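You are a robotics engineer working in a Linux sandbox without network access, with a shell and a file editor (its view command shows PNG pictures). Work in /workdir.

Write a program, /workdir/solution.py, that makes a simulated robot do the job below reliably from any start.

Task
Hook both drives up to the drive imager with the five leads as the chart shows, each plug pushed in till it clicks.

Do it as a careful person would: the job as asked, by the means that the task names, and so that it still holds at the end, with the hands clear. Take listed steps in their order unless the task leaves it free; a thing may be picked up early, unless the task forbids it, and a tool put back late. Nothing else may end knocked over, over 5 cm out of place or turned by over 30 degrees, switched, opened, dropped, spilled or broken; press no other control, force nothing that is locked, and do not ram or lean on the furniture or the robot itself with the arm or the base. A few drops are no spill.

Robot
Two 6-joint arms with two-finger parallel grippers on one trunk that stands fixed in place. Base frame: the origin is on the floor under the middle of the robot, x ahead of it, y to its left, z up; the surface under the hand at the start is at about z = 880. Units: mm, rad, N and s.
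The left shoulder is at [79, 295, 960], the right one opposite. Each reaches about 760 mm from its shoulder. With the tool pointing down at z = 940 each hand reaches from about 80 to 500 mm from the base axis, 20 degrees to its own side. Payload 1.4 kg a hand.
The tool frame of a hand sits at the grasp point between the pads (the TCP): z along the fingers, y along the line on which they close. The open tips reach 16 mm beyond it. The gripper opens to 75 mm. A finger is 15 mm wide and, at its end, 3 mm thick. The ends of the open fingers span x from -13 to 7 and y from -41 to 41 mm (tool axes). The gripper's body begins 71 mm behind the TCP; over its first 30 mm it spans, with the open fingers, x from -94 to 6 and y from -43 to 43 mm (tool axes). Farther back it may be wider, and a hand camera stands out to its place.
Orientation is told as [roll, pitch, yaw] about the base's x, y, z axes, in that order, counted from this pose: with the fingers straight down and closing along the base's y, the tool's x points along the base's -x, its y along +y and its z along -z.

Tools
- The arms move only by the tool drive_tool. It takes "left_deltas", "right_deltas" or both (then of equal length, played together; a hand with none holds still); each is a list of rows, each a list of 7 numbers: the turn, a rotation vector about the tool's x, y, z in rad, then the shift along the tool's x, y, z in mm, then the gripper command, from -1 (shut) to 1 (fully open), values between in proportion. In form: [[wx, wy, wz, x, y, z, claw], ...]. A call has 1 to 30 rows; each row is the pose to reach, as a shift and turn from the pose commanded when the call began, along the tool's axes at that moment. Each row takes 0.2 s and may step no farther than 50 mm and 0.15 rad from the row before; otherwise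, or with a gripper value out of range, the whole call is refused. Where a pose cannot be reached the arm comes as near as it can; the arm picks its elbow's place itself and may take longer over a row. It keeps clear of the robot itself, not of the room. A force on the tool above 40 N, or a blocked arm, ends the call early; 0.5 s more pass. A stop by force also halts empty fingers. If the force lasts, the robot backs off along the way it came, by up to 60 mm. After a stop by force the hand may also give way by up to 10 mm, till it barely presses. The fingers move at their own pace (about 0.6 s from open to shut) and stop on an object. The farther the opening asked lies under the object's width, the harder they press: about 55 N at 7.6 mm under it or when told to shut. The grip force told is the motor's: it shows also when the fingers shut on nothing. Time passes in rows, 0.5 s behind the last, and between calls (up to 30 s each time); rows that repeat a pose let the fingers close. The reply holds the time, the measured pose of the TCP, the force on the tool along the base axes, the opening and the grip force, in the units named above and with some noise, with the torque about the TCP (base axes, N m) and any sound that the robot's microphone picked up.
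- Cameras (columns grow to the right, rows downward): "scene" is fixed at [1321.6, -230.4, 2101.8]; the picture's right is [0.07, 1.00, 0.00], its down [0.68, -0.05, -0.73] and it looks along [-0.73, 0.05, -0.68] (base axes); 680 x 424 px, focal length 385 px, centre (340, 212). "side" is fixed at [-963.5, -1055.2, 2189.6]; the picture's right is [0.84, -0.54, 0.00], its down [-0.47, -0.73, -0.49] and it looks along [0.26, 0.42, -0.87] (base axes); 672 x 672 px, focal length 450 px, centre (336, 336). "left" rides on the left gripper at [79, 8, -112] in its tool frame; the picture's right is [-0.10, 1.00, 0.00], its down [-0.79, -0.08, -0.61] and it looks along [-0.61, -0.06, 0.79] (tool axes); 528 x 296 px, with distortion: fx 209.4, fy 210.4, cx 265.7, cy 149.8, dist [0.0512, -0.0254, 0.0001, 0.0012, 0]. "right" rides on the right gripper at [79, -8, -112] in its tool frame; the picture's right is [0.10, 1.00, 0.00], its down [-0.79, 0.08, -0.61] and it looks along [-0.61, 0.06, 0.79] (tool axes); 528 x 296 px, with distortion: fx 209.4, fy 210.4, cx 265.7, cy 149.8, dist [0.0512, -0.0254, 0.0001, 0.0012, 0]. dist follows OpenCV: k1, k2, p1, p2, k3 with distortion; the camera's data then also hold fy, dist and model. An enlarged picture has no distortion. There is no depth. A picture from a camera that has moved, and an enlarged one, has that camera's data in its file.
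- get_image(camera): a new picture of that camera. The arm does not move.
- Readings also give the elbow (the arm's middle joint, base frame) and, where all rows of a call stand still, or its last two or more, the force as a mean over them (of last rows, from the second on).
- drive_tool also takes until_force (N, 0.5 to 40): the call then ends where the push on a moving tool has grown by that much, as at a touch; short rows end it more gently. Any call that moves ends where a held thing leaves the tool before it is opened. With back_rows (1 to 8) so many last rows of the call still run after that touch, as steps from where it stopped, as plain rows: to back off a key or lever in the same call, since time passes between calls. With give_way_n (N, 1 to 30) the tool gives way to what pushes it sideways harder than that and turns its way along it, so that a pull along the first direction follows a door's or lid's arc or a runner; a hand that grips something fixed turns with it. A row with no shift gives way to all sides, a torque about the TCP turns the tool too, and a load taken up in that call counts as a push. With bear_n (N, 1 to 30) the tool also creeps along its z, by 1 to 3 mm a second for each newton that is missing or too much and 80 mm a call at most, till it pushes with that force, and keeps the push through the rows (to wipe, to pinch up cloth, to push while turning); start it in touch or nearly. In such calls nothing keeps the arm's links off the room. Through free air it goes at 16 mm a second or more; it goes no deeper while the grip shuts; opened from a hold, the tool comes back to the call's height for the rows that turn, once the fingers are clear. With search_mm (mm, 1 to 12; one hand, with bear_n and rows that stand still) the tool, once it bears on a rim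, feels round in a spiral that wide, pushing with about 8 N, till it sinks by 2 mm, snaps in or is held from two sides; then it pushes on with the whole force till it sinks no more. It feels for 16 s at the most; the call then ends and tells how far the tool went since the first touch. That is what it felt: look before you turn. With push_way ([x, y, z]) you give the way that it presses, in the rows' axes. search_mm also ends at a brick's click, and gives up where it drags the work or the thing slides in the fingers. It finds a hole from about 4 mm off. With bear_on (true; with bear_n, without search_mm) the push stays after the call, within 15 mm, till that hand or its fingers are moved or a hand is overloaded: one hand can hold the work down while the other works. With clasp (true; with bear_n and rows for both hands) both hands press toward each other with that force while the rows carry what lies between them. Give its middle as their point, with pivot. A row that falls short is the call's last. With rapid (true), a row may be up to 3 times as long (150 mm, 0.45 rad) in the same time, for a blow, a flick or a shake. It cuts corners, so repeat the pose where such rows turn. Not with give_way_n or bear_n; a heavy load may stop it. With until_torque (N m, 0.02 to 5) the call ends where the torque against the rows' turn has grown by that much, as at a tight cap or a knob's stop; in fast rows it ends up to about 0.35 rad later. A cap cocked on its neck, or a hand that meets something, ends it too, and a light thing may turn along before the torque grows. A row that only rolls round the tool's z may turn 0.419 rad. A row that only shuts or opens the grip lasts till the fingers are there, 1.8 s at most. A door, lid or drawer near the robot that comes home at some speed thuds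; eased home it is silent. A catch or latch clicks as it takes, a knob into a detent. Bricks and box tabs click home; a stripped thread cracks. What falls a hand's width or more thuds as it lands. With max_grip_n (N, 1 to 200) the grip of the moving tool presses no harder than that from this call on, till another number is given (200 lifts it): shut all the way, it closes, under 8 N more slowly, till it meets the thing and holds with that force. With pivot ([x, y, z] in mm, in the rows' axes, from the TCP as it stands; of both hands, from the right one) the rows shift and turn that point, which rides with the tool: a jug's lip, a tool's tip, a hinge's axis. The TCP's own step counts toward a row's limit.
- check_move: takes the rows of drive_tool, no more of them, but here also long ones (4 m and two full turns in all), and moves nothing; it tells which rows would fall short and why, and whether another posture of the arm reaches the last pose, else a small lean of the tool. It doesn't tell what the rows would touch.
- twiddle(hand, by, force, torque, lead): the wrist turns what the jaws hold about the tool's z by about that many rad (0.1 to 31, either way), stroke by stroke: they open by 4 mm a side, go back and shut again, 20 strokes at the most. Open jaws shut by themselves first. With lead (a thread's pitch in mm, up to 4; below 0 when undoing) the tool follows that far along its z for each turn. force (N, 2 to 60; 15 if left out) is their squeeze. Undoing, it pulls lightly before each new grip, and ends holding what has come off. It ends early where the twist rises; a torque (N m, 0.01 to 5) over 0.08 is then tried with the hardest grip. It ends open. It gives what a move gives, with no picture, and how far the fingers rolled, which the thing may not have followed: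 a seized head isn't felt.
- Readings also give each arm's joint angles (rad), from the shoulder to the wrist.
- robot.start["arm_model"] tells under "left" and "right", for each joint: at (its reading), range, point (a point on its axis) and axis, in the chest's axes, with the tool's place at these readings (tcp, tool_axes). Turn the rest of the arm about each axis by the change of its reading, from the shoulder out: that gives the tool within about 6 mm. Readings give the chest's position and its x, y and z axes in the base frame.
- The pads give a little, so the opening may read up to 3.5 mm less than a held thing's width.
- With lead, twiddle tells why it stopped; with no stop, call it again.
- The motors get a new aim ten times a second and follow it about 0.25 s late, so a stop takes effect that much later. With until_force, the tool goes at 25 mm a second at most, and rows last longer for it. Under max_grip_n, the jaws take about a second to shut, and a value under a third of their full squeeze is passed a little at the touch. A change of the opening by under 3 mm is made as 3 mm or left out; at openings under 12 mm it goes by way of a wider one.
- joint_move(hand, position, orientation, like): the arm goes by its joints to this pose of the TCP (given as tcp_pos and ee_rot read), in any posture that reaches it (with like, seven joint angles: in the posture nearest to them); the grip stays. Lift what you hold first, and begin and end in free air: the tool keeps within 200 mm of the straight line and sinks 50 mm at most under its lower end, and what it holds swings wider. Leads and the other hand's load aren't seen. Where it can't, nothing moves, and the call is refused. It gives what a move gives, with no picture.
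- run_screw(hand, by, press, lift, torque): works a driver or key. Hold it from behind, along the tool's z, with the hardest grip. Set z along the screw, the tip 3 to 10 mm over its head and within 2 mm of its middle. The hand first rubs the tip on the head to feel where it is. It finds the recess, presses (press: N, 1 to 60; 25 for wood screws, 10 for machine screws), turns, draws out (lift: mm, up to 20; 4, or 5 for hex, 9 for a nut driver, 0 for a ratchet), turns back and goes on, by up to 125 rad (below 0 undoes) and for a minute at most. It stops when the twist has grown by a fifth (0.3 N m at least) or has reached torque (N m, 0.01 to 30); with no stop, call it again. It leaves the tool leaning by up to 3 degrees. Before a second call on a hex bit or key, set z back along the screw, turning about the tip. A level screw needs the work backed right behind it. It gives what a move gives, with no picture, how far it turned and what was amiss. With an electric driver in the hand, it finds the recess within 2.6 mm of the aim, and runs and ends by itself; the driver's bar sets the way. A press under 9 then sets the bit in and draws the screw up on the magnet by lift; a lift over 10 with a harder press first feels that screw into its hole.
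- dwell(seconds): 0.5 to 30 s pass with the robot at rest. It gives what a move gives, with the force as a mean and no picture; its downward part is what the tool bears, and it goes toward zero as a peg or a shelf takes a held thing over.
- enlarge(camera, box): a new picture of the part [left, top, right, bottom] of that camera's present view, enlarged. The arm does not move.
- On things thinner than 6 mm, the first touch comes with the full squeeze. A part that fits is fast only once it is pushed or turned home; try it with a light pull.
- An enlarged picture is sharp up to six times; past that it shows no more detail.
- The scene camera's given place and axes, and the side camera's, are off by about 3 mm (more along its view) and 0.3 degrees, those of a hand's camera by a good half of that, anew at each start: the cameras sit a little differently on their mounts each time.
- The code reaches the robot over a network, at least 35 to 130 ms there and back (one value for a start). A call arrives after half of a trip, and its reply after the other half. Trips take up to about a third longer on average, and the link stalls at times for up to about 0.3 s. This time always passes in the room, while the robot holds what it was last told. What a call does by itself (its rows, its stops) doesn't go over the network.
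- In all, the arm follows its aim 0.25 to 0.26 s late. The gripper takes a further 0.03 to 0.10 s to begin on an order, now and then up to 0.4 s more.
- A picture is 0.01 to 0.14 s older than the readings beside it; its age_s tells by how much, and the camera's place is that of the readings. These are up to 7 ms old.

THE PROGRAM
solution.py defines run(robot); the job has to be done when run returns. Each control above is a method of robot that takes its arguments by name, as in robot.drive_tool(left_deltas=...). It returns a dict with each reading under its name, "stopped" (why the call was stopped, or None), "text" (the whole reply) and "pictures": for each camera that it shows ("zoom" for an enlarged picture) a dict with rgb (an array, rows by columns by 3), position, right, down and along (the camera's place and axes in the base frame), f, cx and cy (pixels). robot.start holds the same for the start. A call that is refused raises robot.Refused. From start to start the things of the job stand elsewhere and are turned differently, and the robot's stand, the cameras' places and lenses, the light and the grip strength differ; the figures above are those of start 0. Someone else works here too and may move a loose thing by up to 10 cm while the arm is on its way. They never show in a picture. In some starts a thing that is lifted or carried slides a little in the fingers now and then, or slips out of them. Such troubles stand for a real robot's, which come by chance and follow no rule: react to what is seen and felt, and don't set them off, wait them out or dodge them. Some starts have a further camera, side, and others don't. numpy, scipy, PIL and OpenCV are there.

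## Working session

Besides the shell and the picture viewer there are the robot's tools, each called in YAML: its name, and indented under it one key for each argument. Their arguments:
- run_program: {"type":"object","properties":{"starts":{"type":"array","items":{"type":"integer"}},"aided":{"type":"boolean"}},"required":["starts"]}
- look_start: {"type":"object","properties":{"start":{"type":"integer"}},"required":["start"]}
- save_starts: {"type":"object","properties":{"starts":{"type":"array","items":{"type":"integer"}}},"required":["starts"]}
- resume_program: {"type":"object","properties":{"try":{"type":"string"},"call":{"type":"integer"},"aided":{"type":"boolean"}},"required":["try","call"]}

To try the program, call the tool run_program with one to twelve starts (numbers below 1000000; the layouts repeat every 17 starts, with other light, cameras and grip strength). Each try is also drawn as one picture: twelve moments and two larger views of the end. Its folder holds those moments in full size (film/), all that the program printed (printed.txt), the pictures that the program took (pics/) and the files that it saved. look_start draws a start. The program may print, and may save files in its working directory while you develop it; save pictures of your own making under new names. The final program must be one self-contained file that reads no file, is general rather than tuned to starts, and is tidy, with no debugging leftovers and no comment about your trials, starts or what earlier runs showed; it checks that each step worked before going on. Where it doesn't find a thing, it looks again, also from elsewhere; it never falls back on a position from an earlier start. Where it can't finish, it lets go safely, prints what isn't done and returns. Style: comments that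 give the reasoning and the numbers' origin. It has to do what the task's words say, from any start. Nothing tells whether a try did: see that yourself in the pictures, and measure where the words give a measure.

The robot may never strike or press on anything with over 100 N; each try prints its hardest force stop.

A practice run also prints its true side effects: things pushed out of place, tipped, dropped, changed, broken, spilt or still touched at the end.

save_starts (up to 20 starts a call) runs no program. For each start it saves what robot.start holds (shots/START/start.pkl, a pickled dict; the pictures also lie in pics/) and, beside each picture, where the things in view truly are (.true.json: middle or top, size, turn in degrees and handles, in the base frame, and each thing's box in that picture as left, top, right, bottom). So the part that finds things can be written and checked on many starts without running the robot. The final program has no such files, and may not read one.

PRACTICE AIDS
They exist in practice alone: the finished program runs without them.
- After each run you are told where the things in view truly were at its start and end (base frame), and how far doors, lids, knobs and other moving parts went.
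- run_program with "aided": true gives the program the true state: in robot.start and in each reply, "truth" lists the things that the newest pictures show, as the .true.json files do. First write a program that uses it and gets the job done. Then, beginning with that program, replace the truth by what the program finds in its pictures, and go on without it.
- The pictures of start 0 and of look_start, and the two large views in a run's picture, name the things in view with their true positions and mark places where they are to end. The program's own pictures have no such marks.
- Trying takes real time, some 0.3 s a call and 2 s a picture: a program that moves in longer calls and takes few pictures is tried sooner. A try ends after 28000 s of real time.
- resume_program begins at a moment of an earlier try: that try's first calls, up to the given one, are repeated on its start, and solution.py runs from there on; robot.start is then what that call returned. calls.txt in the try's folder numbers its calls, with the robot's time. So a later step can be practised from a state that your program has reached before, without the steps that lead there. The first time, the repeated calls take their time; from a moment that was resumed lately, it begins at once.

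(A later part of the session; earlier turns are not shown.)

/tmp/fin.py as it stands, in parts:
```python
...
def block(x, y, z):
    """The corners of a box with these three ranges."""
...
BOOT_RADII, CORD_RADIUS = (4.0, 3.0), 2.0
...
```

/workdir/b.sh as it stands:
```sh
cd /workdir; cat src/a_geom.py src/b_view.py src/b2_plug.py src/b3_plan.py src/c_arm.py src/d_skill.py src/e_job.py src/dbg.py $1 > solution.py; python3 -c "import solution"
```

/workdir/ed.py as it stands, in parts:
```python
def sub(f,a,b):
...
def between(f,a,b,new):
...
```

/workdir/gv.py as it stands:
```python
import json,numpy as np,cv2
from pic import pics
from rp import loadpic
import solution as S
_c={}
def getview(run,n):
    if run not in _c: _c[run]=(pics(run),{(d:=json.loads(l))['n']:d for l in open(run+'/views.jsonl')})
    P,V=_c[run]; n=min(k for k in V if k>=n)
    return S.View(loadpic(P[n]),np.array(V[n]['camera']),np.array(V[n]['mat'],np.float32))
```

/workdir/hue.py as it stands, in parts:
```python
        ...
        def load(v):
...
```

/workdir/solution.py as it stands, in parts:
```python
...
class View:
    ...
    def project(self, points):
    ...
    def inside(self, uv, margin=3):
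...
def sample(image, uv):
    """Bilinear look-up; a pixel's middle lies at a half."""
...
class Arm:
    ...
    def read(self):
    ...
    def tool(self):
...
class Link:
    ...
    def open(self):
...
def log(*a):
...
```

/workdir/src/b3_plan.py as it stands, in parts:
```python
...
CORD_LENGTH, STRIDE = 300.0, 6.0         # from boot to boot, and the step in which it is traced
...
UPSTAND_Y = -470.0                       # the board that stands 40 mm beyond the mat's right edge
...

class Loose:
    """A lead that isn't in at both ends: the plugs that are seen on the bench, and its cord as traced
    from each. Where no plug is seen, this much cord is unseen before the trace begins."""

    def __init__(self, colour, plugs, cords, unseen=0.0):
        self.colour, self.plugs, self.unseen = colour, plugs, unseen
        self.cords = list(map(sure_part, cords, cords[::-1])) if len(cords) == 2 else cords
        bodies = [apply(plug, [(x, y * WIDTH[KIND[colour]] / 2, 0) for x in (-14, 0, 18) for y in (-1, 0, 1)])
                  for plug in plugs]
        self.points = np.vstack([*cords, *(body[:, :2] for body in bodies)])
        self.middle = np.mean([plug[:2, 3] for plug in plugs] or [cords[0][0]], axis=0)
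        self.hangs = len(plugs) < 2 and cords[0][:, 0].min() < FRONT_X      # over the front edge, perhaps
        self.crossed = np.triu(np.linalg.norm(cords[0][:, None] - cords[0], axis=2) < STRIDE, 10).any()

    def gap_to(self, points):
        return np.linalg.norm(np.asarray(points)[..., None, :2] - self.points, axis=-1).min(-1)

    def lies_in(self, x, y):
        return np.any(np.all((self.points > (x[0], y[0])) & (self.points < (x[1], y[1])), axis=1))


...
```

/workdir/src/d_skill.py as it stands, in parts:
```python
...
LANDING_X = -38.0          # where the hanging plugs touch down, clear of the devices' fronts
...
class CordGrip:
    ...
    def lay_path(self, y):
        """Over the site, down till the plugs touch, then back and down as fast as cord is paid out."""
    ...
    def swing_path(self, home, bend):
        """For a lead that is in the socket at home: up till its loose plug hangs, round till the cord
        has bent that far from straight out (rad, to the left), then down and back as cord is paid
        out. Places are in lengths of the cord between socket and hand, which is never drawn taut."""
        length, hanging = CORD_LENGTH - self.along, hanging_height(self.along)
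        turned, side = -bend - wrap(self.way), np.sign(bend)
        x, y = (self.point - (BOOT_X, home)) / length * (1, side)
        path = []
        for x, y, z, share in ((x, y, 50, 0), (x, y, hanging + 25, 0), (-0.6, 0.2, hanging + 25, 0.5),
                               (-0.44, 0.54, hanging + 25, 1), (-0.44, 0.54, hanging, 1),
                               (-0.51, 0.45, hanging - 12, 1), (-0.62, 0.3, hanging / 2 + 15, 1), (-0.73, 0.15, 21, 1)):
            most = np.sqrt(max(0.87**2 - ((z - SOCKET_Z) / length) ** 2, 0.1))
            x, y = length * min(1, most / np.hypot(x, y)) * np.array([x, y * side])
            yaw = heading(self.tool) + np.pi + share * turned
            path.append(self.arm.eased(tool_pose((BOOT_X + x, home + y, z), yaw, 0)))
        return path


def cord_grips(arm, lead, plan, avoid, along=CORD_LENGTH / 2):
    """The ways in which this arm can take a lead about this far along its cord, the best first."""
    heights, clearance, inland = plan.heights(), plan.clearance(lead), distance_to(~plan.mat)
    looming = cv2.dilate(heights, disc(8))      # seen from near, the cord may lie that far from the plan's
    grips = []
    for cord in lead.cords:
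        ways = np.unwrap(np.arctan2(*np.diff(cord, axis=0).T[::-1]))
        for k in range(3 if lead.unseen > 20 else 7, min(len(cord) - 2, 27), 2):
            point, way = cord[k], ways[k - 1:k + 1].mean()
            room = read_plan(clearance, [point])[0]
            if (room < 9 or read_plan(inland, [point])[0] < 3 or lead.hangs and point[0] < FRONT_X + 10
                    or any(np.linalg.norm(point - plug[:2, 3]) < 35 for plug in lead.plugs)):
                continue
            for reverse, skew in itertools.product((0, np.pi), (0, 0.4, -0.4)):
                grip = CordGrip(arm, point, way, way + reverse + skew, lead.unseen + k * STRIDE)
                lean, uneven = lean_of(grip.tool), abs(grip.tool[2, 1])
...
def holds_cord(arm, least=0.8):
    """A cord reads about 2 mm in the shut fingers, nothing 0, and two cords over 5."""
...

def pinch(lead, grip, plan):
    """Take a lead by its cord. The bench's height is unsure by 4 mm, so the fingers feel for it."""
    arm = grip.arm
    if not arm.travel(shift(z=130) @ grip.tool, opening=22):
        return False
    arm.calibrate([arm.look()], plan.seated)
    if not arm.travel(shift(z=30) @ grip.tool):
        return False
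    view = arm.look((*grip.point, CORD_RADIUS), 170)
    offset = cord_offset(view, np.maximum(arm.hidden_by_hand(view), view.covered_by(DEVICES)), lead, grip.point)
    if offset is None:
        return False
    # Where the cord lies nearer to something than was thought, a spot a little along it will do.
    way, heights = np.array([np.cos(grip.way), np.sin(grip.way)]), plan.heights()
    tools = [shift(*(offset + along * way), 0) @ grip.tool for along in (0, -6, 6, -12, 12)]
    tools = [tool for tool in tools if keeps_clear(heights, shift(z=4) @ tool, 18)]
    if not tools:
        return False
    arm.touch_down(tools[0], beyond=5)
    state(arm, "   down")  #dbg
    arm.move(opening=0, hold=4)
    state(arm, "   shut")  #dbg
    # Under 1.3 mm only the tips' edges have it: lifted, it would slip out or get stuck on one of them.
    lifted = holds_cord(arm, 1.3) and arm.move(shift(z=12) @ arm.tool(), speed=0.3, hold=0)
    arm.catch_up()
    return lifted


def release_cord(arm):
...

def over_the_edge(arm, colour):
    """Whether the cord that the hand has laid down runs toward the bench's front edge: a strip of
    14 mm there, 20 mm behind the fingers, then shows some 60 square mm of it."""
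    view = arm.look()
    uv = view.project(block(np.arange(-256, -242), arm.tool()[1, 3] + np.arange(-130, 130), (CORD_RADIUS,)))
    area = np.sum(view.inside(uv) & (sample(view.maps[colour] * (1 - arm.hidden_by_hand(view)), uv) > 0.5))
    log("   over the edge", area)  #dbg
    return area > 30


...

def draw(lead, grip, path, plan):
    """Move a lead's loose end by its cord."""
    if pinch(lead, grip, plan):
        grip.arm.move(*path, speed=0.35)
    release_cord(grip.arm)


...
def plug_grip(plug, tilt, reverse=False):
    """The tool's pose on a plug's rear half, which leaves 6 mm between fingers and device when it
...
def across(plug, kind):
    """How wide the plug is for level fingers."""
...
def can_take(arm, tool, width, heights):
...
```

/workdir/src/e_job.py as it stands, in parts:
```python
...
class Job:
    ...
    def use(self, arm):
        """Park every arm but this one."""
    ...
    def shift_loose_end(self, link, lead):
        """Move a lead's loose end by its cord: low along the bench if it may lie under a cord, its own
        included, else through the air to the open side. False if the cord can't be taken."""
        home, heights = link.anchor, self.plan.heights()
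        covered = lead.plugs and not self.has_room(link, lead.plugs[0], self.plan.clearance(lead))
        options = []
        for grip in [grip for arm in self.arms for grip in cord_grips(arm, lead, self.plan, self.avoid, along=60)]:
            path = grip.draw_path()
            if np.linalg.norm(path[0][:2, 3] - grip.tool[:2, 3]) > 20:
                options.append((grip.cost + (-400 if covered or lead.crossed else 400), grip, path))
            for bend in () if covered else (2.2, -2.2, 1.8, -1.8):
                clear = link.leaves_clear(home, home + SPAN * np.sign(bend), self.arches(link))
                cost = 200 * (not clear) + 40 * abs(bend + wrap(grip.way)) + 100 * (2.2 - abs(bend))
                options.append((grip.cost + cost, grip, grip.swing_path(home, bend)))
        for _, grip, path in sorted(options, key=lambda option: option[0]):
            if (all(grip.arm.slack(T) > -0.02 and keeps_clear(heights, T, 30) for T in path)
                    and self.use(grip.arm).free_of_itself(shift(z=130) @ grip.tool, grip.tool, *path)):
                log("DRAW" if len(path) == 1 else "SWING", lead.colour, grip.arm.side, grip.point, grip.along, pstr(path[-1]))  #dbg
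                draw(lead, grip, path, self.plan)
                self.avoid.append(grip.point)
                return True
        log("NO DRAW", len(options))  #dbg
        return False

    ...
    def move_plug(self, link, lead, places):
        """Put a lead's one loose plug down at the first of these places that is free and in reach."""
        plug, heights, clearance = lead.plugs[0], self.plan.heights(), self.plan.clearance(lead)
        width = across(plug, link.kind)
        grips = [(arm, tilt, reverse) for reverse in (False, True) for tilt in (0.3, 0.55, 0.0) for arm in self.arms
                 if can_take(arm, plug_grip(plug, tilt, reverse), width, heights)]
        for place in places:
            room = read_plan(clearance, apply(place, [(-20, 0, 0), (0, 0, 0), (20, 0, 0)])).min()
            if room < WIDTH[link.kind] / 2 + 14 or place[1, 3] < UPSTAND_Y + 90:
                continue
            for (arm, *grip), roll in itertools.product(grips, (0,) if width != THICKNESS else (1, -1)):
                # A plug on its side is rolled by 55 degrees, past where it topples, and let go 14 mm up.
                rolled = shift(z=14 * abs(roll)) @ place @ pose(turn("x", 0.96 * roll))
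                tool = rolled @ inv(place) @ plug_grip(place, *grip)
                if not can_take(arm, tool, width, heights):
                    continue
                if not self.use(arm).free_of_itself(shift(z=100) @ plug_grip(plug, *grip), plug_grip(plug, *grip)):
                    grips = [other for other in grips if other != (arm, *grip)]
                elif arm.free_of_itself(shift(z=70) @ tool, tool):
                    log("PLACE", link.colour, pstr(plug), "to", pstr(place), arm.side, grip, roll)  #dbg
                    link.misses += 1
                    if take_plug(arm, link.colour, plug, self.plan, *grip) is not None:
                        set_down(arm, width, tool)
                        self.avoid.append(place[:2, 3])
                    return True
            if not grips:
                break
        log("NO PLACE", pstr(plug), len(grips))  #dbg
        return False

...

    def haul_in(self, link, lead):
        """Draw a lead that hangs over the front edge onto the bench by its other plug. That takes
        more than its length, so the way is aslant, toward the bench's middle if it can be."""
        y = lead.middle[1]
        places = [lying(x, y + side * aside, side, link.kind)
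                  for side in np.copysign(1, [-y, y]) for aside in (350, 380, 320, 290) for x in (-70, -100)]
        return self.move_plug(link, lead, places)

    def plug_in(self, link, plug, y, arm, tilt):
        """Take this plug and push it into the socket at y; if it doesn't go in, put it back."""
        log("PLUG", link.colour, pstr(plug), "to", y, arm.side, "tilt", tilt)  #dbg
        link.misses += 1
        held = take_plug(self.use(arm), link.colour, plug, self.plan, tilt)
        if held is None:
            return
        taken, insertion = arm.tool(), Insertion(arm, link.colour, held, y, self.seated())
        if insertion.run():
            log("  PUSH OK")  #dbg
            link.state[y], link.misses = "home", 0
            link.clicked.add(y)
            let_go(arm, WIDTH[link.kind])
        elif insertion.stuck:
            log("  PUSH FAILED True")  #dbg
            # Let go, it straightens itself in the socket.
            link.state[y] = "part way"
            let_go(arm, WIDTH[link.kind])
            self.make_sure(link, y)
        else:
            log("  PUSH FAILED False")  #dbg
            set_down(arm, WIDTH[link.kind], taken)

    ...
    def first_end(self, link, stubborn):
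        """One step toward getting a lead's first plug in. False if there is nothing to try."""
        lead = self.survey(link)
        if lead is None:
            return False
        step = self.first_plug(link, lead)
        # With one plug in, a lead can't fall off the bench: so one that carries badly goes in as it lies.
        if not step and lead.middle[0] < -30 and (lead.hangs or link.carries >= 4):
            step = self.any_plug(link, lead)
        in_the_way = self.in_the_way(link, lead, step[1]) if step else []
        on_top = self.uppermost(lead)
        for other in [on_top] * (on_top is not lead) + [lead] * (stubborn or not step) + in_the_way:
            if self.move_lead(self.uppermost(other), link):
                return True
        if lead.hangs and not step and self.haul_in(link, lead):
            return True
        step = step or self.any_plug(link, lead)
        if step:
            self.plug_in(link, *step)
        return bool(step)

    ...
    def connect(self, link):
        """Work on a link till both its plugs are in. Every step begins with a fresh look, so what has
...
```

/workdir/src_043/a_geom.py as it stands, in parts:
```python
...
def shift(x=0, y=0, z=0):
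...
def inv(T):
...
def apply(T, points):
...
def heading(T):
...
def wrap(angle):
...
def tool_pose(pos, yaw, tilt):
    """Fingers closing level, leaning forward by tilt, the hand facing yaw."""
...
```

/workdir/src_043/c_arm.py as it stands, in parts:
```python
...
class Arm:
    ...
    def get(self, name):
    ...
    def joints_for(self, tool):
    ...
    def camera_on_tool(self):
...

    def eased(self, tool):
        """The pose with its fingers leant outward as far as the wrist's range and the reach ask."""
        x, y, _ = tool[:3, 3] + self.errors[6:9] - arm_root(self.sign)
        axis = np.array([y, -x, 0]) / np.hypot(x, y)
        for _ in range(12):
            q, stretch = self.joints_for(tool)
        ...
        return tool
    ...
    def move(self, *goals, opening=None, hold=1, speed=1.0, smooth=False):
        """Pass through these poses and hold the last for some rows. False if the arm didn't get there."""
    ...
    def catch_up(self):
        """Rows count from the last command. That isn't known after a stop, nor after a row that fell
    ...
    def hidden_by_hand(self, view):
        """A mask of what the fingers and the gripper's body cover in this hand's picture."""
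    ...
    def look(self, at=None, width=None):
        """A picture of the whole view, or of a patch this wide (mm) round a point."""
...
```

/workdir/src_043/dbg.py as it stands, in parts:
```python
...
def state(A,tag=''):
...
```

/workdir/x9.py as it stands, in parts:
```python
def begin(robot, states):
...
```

```bash
cd /workdir && sh b.sh && cat > lt.py <<'E'
import glob,re,sys,numpy as np,cv2,pickle
from scipy import ndimage
import solution as S
from gv import getview
def leads(l,col):
    out=[]
    for part in l.split('seen',1)[1].split('|'):
        if part.split() and part.split()[0]==col:
            out.append([(int(a),int(b),int(c),bool(d)) for a,b,c,d in re.findall(r'\((-?\d+),(-?\d+),(-?\d+)( SIDE)?\)',part)])
    return out
data=[]
for run in sorted(sum((glob.glob(f'runs/{p}_start*') for p in sys.argv[1:]),[])):
    if run.endswith('start128') and '042' in run: continue
    L=open(run+'/log.txt').read().split('\n')
    for i,l in enumerate(L):
        m=re.match(r'CARRY (\w+) \[\s*(\S+)\s+(\S+)\s*\] by (\w+) at \[\s*(\S+)\s+(\S+)\s*\] longer (\S+) lean (\S+) to (\S+) cost (\d+)',l)
        if not m: continue
        j=i+1; n=None; failed=False
        while j<len(L) and ' seen ' not in L[j]:
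            failed|='CARRY FAILED' in L[j]
            if 'over the edge' in L[j]: n=int(L[j-1].split()[0])+1; tool=np.array(re.findall(r'\[([^\]]*)\]',L[j-1])[0].split(),float)
            j+=1
        if failed or n is None or j>=len(L): continue
        y=float(m[9]); post=min(leads(L[j],m[1]),key=lambda ps:abs(np.mean([p[1] for p in ps])-y),default=[])
        v=getview(run,n)
        xs=np.arange(-270,-30,2.); ys=tool[1]+np.arange(-130,130,2.)
        P=np.dstack([*np.meshgrid(xs,ys,indexing='ij'),np.full((len(xs),len(ys)),2.)])
        uv=v.project(P); im=S.sample(v.maps[m[1]],uv)*v.inside(uv)
        data.append(dict(run=run,n=n,col=m[1],side=m[4],longer=float(m[7]),post=post,im=im,inside=v.inside(uv),tool=tool))
pickle.dump(data,open('lays.pkl','wb')); print(len(data))
E
python3 lt.py 039 040 042 047 052; cat > lt2.py <<'E'
import pickle,numpy as np,cv2
from scipy import ndimage
D=pickle.load(open('lays.pkl','rb'))
xs=np.arange(-270,-30,2.)
bad=[];good=[]
for d in D:
    ok=len(d['post'])==2 and all(abs(p[2])<52 and not p[3] for p in d['post'])
    x=-120-1.1*(d['longer']-150); k=np.abs(xs-x).argmin()
    runs=ndimage.label(d['im'][k-1:k+2,15:-15].max(0)>0.5)[1]
    d['runs']=runs; d['ok']=ok
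    if (runs>=2)!=ok or not ok: print(d['run'][5:],d['n'],d['col'],d['longer'],'runs',runs,'OK' if ok else 'BAD',[p[:3] for p in d['post']])
    (good if ok else bad).append(d)
print(len(good),len(bad))
def tile(d):
    im=np.dstack([d['inside']*50+d['im']*200]*3).astype(np.uint8)[::-1,::-1].copy()
    if d['side']=='left': im=im[:,::-1].copy()
    cv2.putText(im,'%d %d %s'%(d['longer'],d['runs'],'ok' if d['ok'] else 'BAD'),(2,10),0,0.35,(0,255,255)); im[:,-1]=255; im[-1]=255
    return im
T=[tile(d) for d in bad+[g for g in good if g['runs']<2]+good[:40]][:48]
cv2.imwrite('v/m.png',np.vstack([np.hstack(T[r:r+8]) for r in range(0,48,8)]))
E
python3 lt2.py | sed 's/, /,/g'
```

```text
249
040_start59 125 red 150.0 runs 1 OK [(-69,291,0),(-108,145,-45)]
040_start61 38 blue 150.0 runs 1 OK [(-89,-382,-34),(-75,-249,0)]
040_start62 37 blue 150.0 runs 1 OK [(-93,-368,-38),(-82,-233,0)]
042_start101 40 blue 210.0 runs 1 BAD [(-152,-174,62),(-122,-167,85)]
042_start101 146 red 198.0 runs 1 OK [(-38,245,-26),(-132,184,-42)]
042_start101 392 blue 162.0 runs 1 OK [(-88,-246,-5),(-104,-414,-49)]
042_start66 37 red 210.0 runs 1 BAD [(-153,209,-60),(-75,227,-60)]
042_start67 41 blue 210.0 runs 1 BAD [(-150,-177,57),(-23,-253,21)]
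042_start67 149 red 198.0 runs 1 BAD [(-158,163,-63),(-26,271,-14)]
042_start70 166 red 162.0 runs 1 BAD [(-80,318,11),(-114,339,58)]
042_start77 127 yellow 150.0 runs 1 BAD [(-131,417,-1)]
042_start77 318 yellow 246.0 runs 1 BAD [(-160,364,72),(-215,343,164)]
042_start84 40 blue 210.0 runs 1 BAD [(-151,-176,61),(-25,-248,28)]
042_start84 153 red 198.0 runs 2 BAD [(-128,191,-42)]
042_start88 66 blue 150.0 runs 1 BAD [(-154,-353,-79),(-74,-302,-5)]
047_start5018 419 yellow 198.0 runs 1 BAD [(-146,-244,-94),(-167,-74,66)]
047_start5018 504 yellow 150.0 runs 1 BAD [(-103,-119,-3),(-204,-34,76)]
047_start5018 759 yellow 186.0 runs 1 BAD [(-96,-170,-12),(-205,-65,78)]
047_start5018 908 yellow 150.0 runs 0 BAD [(-66,-26,22),(-202,-167,-110)]
047_start5018 942 yellow 150.0 runs 0 BAD [(-206,-124,-67)]
047_start5018 1114 yellow 162.0 runs 1 BAD []
047_start5065 40 blue 210.0 runs 1 BAD [(-27,-239,31),(-150,-179,57)]
047_start5065 162 red 198.0 runs 1 BAD [(-37,250,-27),(-160,163,-65)]
047_start5065 383 yellow 198.0 runs 2 BAD [(-124,-7,35),(-77,-5,56)]
052_start205 36 blue 150.0 runs 1 BAD [(-226,-335,-144),(-75,-233,5)]
052_start205 613 blue 210.0 runs 1 BAD [(-154,-367,-38)]
052_start205 659 blue 222.0 runs 1 BAD [(-94,-337,-53),(-145,-214,60)]
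052_start214 38 blue 150.0 runs 1 OK [(-76,-253,-2),(-92,-385,-38)]
052_start224 568 yellow 174.0 runs 3 BAD [(-48,-154,2),(-140,-47,78)]
226 23
```

View /workdir/v/m.png

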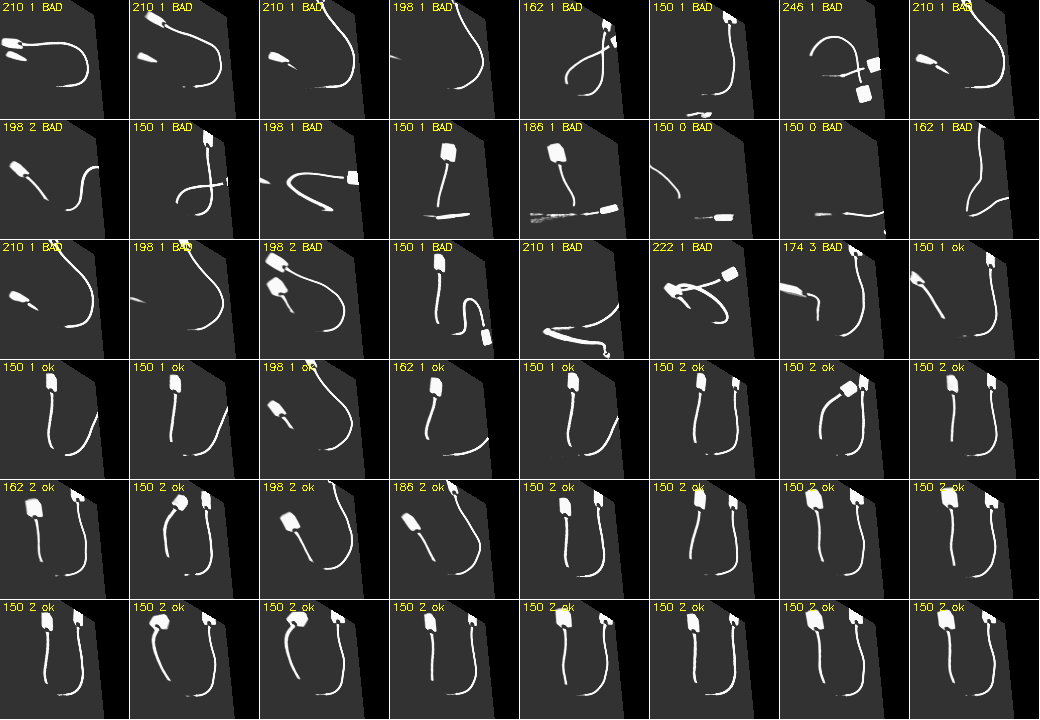

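```bash
cd /workdir && cat > /tmp/e3.py <<'E'
import sys; sys.path.insert(0,'/workdir')
from ed import *
P='src/b3_plan.py'; D='src/d_skill.py'; J='src/e_job.py'; C='src/c_arm.py'
between(D,'def over_the_edge(','def draw(lead','''def lies_well(arm, colour, longer):
    """Whether the lead that the hand has laid down lies as a U: two strands cross a line behind where its
    shorter end's plug should be, and a strip of 14 mm at the front edge shows no cord (60 square mm)."""
    def seen(xs, half):
        uv = view.project(block(xs, arm.tool()[1, 3] + np.arange(-half, half), (CORD_RADIUS,)))
        return (view.inside(uv) & (sample(found, uv) > 0.5)).reshape(len(xs), -1)

    view = arm.look()
    found = view.maps[colour] * (1 - arm.hidden_by_hand(view))
    strands = ndimage.label(seen(np.arange(-2, 3) - 120 - 1.1 * (longer - CORD_LENGTH / 2), 100).any(0))[1]
    log("   strands", strands, "over the edge", seen(np.arange(-256, -242), 130).sum())  #dbg
    return strands >= 2 and seen(np.arange(-256, -242), 130).sum() < 30


def carry(lead, grip, y, plan):
    """Lift a lead by its cord till the plugs hang, and lay it down with them facing the devices. A plug
    that topples the wrong way twists the cord, or goes over the front edge and would draw the lead after
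    it: so the lead is lifted again, twice at most, before the fingers open."""
    arm, path = grip.arm, grip.lay_path(y)
    # Rising toward the plugs lifts them from where they lie instead of dragging them.
    over = grip.point + 0.7 * (lead.middle - grip.point) * (lead.middle[0] < LANDING_X + 30)
    top = tool_pose((over[0], max(over[1], UPSTAND_Y + 125), path[0][2, 3]), -arm.sign * np.pi / 2, 0)
    carried = pinch(lead, grip, plan)
    for lift in [[shift(z=25) @ arm.tool(), top]] + [[shift(z=60) @ path[-1]]] * 2:
        carried = carried and arm.move(*lift, *path[:2], speed=0.6, smooth=True, hold=3) and holds_cord(arm)
        arm.catch_up()
        carried = carried and arm.move(*path[2:], speed=0.5)
        state(arm, "   laid")  #dbg
        if not (carried and holds_cord(arm)) or lies_well(arm, lead.colour, grip.longer):
            break
    release_cord(arm)
    return carried


''')
sub(D,'''def pinch(lead, grip, plan):''','''def in_slit(arm, colour):
    """Whether a cord of this colour shows in the slit that the shut fingers leave above their tips."""
    view = arm.look()
    line = apply(view.camera @ inv(arm.camera_on_tool()), block((4,), np.arange(-2, 3), np.arange(-35, 0)))
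    share = np.mean(sample(view.maps[colour], view.project(line)).reshape(5, -1).max(0) > 0.5)
    log("   in slit", round(share, 2))  #dbg
    return share > 0.3


def pinch(lead, grip, plan):''')
sub(D,'''    # Under 1.3 mm only the tips' edges have it: lifted, it would slip out or get stuck on one of them.
''','''    # A twisted cord arches up to 50 mm off the mat, and only the fingers' last 15 mm grip it.
    for rise in (15, 28, 41, 54):
        if arm.get("width") > 1.3 or not in_slit(arm, lead.colour):
            break
        arm.move(opening=22, hold=2)
        arm.move(shift(z=rise) @ tools[0], speed=0.3)
        arm.move(opening=0, hold=4)
        state(arm, "   higher")  #dbg
    # Under 1.3 mm only the tips' edges have it: lifted, it would slip out or get stuck on one of them.
''')
# unwrapped ways
sub(P,'''class Loose:
    """A lead that isn't''','''def ways_along(cord):
    """The directions of a trace's strides, counted on beyond a half turn from its far end back. On a lead
    that is in a socket at that end, they tell how far the cord has bent from straight out."""
    return np.unwrap(np.arctan2(*np.diff(cord, axis=0).T[::-1])[::-1])[::-1]


class Loose:
    """A lead that isn't''')
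sub(D,'''        ways = np.unwrap(np.arctan2(*np.diff(cord, axis=0).T[::-1]))
''','''        ways = ways_along(cord)
''')
sub(D,'''turned, side = -bend - wrap(self.way), np.sign(bend)''','''turned, side = -bend - self.way, np.sign(bend)''')
sub(C,'''    def eased(self, tool):''','''    def turn_between(self, start, goal):
        """About how far the hand turns round the vertical from one pose to another. The wrist can't go
        all the way round, so that may be the longer way."""
        change = self.joints_for(goal)[0] - self.joints_for(start)[0]
        return change[0] - change[5]

    def eased(self, tool):''')
sub(J,'''                cost = 200 * (not clear) + 40 * abs(bend + wrap(grip.way)) + 100 * (2.2 - abs(bend))
                options.append((grip.cost + cost, grip, grip.swing_path(home, bend)))
''','''                cost = 200 * (not clear) + 40 * abs(bend + grip.way) + 100 * (2.2 - abs(bend))
                path = grip.swing_path(home, bend)
                if abs(bend + grip.way + grip.arm.turn_between(grip.tool, path[-1])) < np.pi:
                    options.append((grip.cost + cost, grip, path))
''')
sub(J,'''        width = across(plug, link.kind)
        grips = [(arm, tilt''','''        width, bent = across(plug, link.kind), [*ways_along(lead.cords[0]), wrap(heading(plug) + np.pi)][0]
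        grips = [(arm, tilt''')
sub(J,'''                if not can_take(arm, tool, width, heights):
                    continue
                if not self.use''','''                # Turned the wrong way round, the plug would leave a full twist in the cord and spring away.
                twist = bent + arm.turn_between(plug_grip(plug, *grip), tool) - wrap(heading(place) + np.pi)
                if not can_take(arm, tool, width, heights) or abs(twist) > max(np.pi, 2 * abs(bent) - np.pi):
                    continue
                if not self.use''')
between(J,'    def haul_in(','    def plug_in(','')
sub(J,'''        if lead.hangs and not step and self.haul_in(link, lead):
            return True
''','')
E
python3 /tmp/e3.py; cat > x7.py <<'E'
def run(robot):
    robot, job = begin(robot, [249, 210, 177, 90, 43, 3, -45, -185])
    for k in (4,): job.connect(job.links[k])
    job.use(None)
    log("RESULT", [l.state for l in job.links])
E
cat x6.py x7.py > x9.py; sh b.sh x9.py; grep -n "^def block" -A4 src/a_geom.py; grep -n "^def twist" src/*.py; python3 - <<'E'
import json
for l in open('/workdir/runs/052_start205/rec.jsonl'):
    r=json.loads(l)
    if 412<=r['n']<=420 or 703<=r['n']<=708: print(r['n'],r['call'],r['r'].get('right_tcp_pos'),r['r'].get('right_width'), len(r['kw'].get('right_deltas',[])))
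E
```

```text
src/a_geom.py:36:def twist(v):
412 drive_tool [235.6, -372.6, 1139.1] 74.5 14
413 drive_tool [235.3, -373.3, 1138.9] 74.5 0
414 enlarge None None 0
415 enlarge None None 0
416 drive_tool [235.3, -373.2, 1138.9] 74.5 0
417 enlarge None None 0
418 drive_tool [235.3, -373.3, 1138.9] 74.5 0
419 drive_tool [277.4, -131.5, 998.8] 74.5 8
420 enlarge None None 0
703 drive_tool [458.5, -162.7, 791.8] 14.0 5
704 drive_tool [457.4, -161.2, 791.9] 14.0 1
705 drive_tool [458.8, -161.3, 791.6] 25.0 3
706 drive_tool [439.8, -162.3, 862.9] 25.0 5
707 drive_tool [281.1, -91.7, 1000.9] 74.6 7
708 enlarge None None 0
```

```bash
cd /workdir; ls; wc -l src/*; grep -n "block" src/*.py | head -30; cat b.sh; cat final.py
```

```text
b.sh
ba.py
ba0.pkl
ba1.pkl
ba2.py
cal.py
cams.py
cs.py
cst.py
dev.py
disp.py
drift.py
ed.py
final.py
gv.py
hue.py
lay.py
lays.pkl
lg.sh
lg2.sh
lg3.sh
lib.py
lst.py
lt.py
lt2.py
mkreplay.py
mont.py
pic.py
pics
ps.py
rp.py
rp2.py
runs
sfm.pkl
sfm.py
shots
sol_024.py
sol_028.py
sol_030.py
sol_040.py
sol_043.py
sol_keep.py
solution.py
src
src_022
src_024
src_030
src_040
src_043
st.py
start0
t1.py
t2.py
t3.py
t4.py
t5.py
t6.py
t7.py
t8.py
v
wst.py
x1.py
x2.py
x3.py
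x4.py
x5.py
x6.py
x7.py
x8.py
x9.py
x_base.py
xa.py
xb.py
xc.py
   122 src/a_geom.py
   159 src/b2_plug.py
   193 src/b3_plan.py
   218 src/b_view.py
   313 src/c_arm.py
   476 src/d_skill.py
    68 src/dbg.py
   472 src/e_job.py
  2021 total
src/b_view.py:96:def block(x, y, z):
src/b_view.py:102:DEVICES = [block((0, 90), (-120, 120), (0, IMAGER_TOP))] + [
src/b_view.py:104:    for solid in (block((0, 147), (-51, 51), (0, DRIVE_TOP)), block((58, 77), (-58, 58), (0, 58)))]
src/c_arm.py:20:    body = block(np.linspace(-94, 10, 5), np.linspace(-55, 55, 5), (-71, -130, -200))
src/c_arm.py:21:    return np.vstack([fingers, body, block((65, 95), (-24, 24), (-127, -97))])
src/c_arm.py:215:        return view.covered_by(apply(tool, solid) for solid in fingers + [block((-96, 8), (-60, 60), (-75, -62))])
src/c_arm.py:290:                uv = view.project(block(np.arange(-100, -10, 3), np.arange(-250, 250, 3), (0,)))
src/d_skill.py:125:    line = apply(view.camera @ inv(arm.camera_on_tool()), block((4,), np.arange(-2, 3), np.arange(-35, 0)))
src/d_skill.py:177:        uv = view.project(block(xs, arm.tool()[1, 3] + np.arange(-half, half), (CORD_RADIUS,)))
src/d_skill.py:245:    return apply(plug, block((-HALF_BODY - BOOT_LENGTH - margin, NOSE + margin),
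src/d_skill.py:376:        itself for blocked, and a rapid row allows for 12 N."""
src/e_job.py:241:        return read_plan(clearance, apply(plug, block((-18, -8, 2), (-half - 3, 0, half + 3), (0,)))).min() > 4
cd /workdir; cat src/a_geom.py src/b_view.py src/b2_plug.py src/b3_plan.py src/c_arm.py src/d_skill.py src/e_job.py src/dbg.py $1 > solution.py; python3 -c "import solution"
import re,sys,ast,builtins
parts=['a_geom','b_view','b2_plug','b3_plan','c_arm','d_skill','e_job']
text=''.join(open(f'src/{p}.py').read() for p in parts)
text=''.join(l for l in text.splitlines(True) if '#dbg' not in l)
out=sys.argv[1] if len(sys.argv)>1 else 'solution.py'
open(out,'w').write(text)
tree=ast.parse(text)
defined=set(dir(builtins)); loads=[]; attrs=set()
for n in ast.walk(tree):
    if isinstance(n,(ast.FunctionDef,ast.ClassDef)): defined.add(n.name)
    elif isinstance(n,ast.arg): defined.add(n.arg)
    elif isinstance(n,ast.alias): defined.add((n.asname or n.name).split('.')[0])
    elif isinstance(n,ast.ExceptHandler) and n.name: defined.add(n.name)
    elif isinstance(n,ast.Name):
        (loads.append(n.id) if isinstance(n.ctx,ast.Load) else defined.add(n.id))
    elif isinstance(n,ast.Attribute) and isinstance(n.ctx,ast.Load): attrs.add(n.attr)
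print('undefined',set(loads)-defined)
used=set(loads)|attrs
print('unused',sorted(d for d in defined-set(dir(builtins)) if d not in used and not d.startswith('_')))
print('unused attrs',sorted({n.attr for n in ast.walk(tree) if isinstance(n,ast.Attribute) and isinstance(n.ctx,ast.Store)}-attrs))
for f in ast.walk(tree):
    if isinstance(f,ast.FunctionDef):
        st={n.id for n in ast.walk(f) if isinstance(n,ast.Name) and isinstance(n.ctx,ast.Store)}|{a.arg for a in f.args.args}
        ld={n.id for n in ast.walk(f) if isinstance(n,ast.Name) and isinstance(n.ctx,ast.Load)}
        if st-ld-{'_','self'}: print('unused local',f.name,st-ld-{'_','self'})
L=text.splitlines(); print(len(L),'lines;',sum(len(l)>120 for l in L),'over 120')
for i,l in enumerate(L):
    if len(l)>120: print(i+1,len(l),l.strip()[:70])
```

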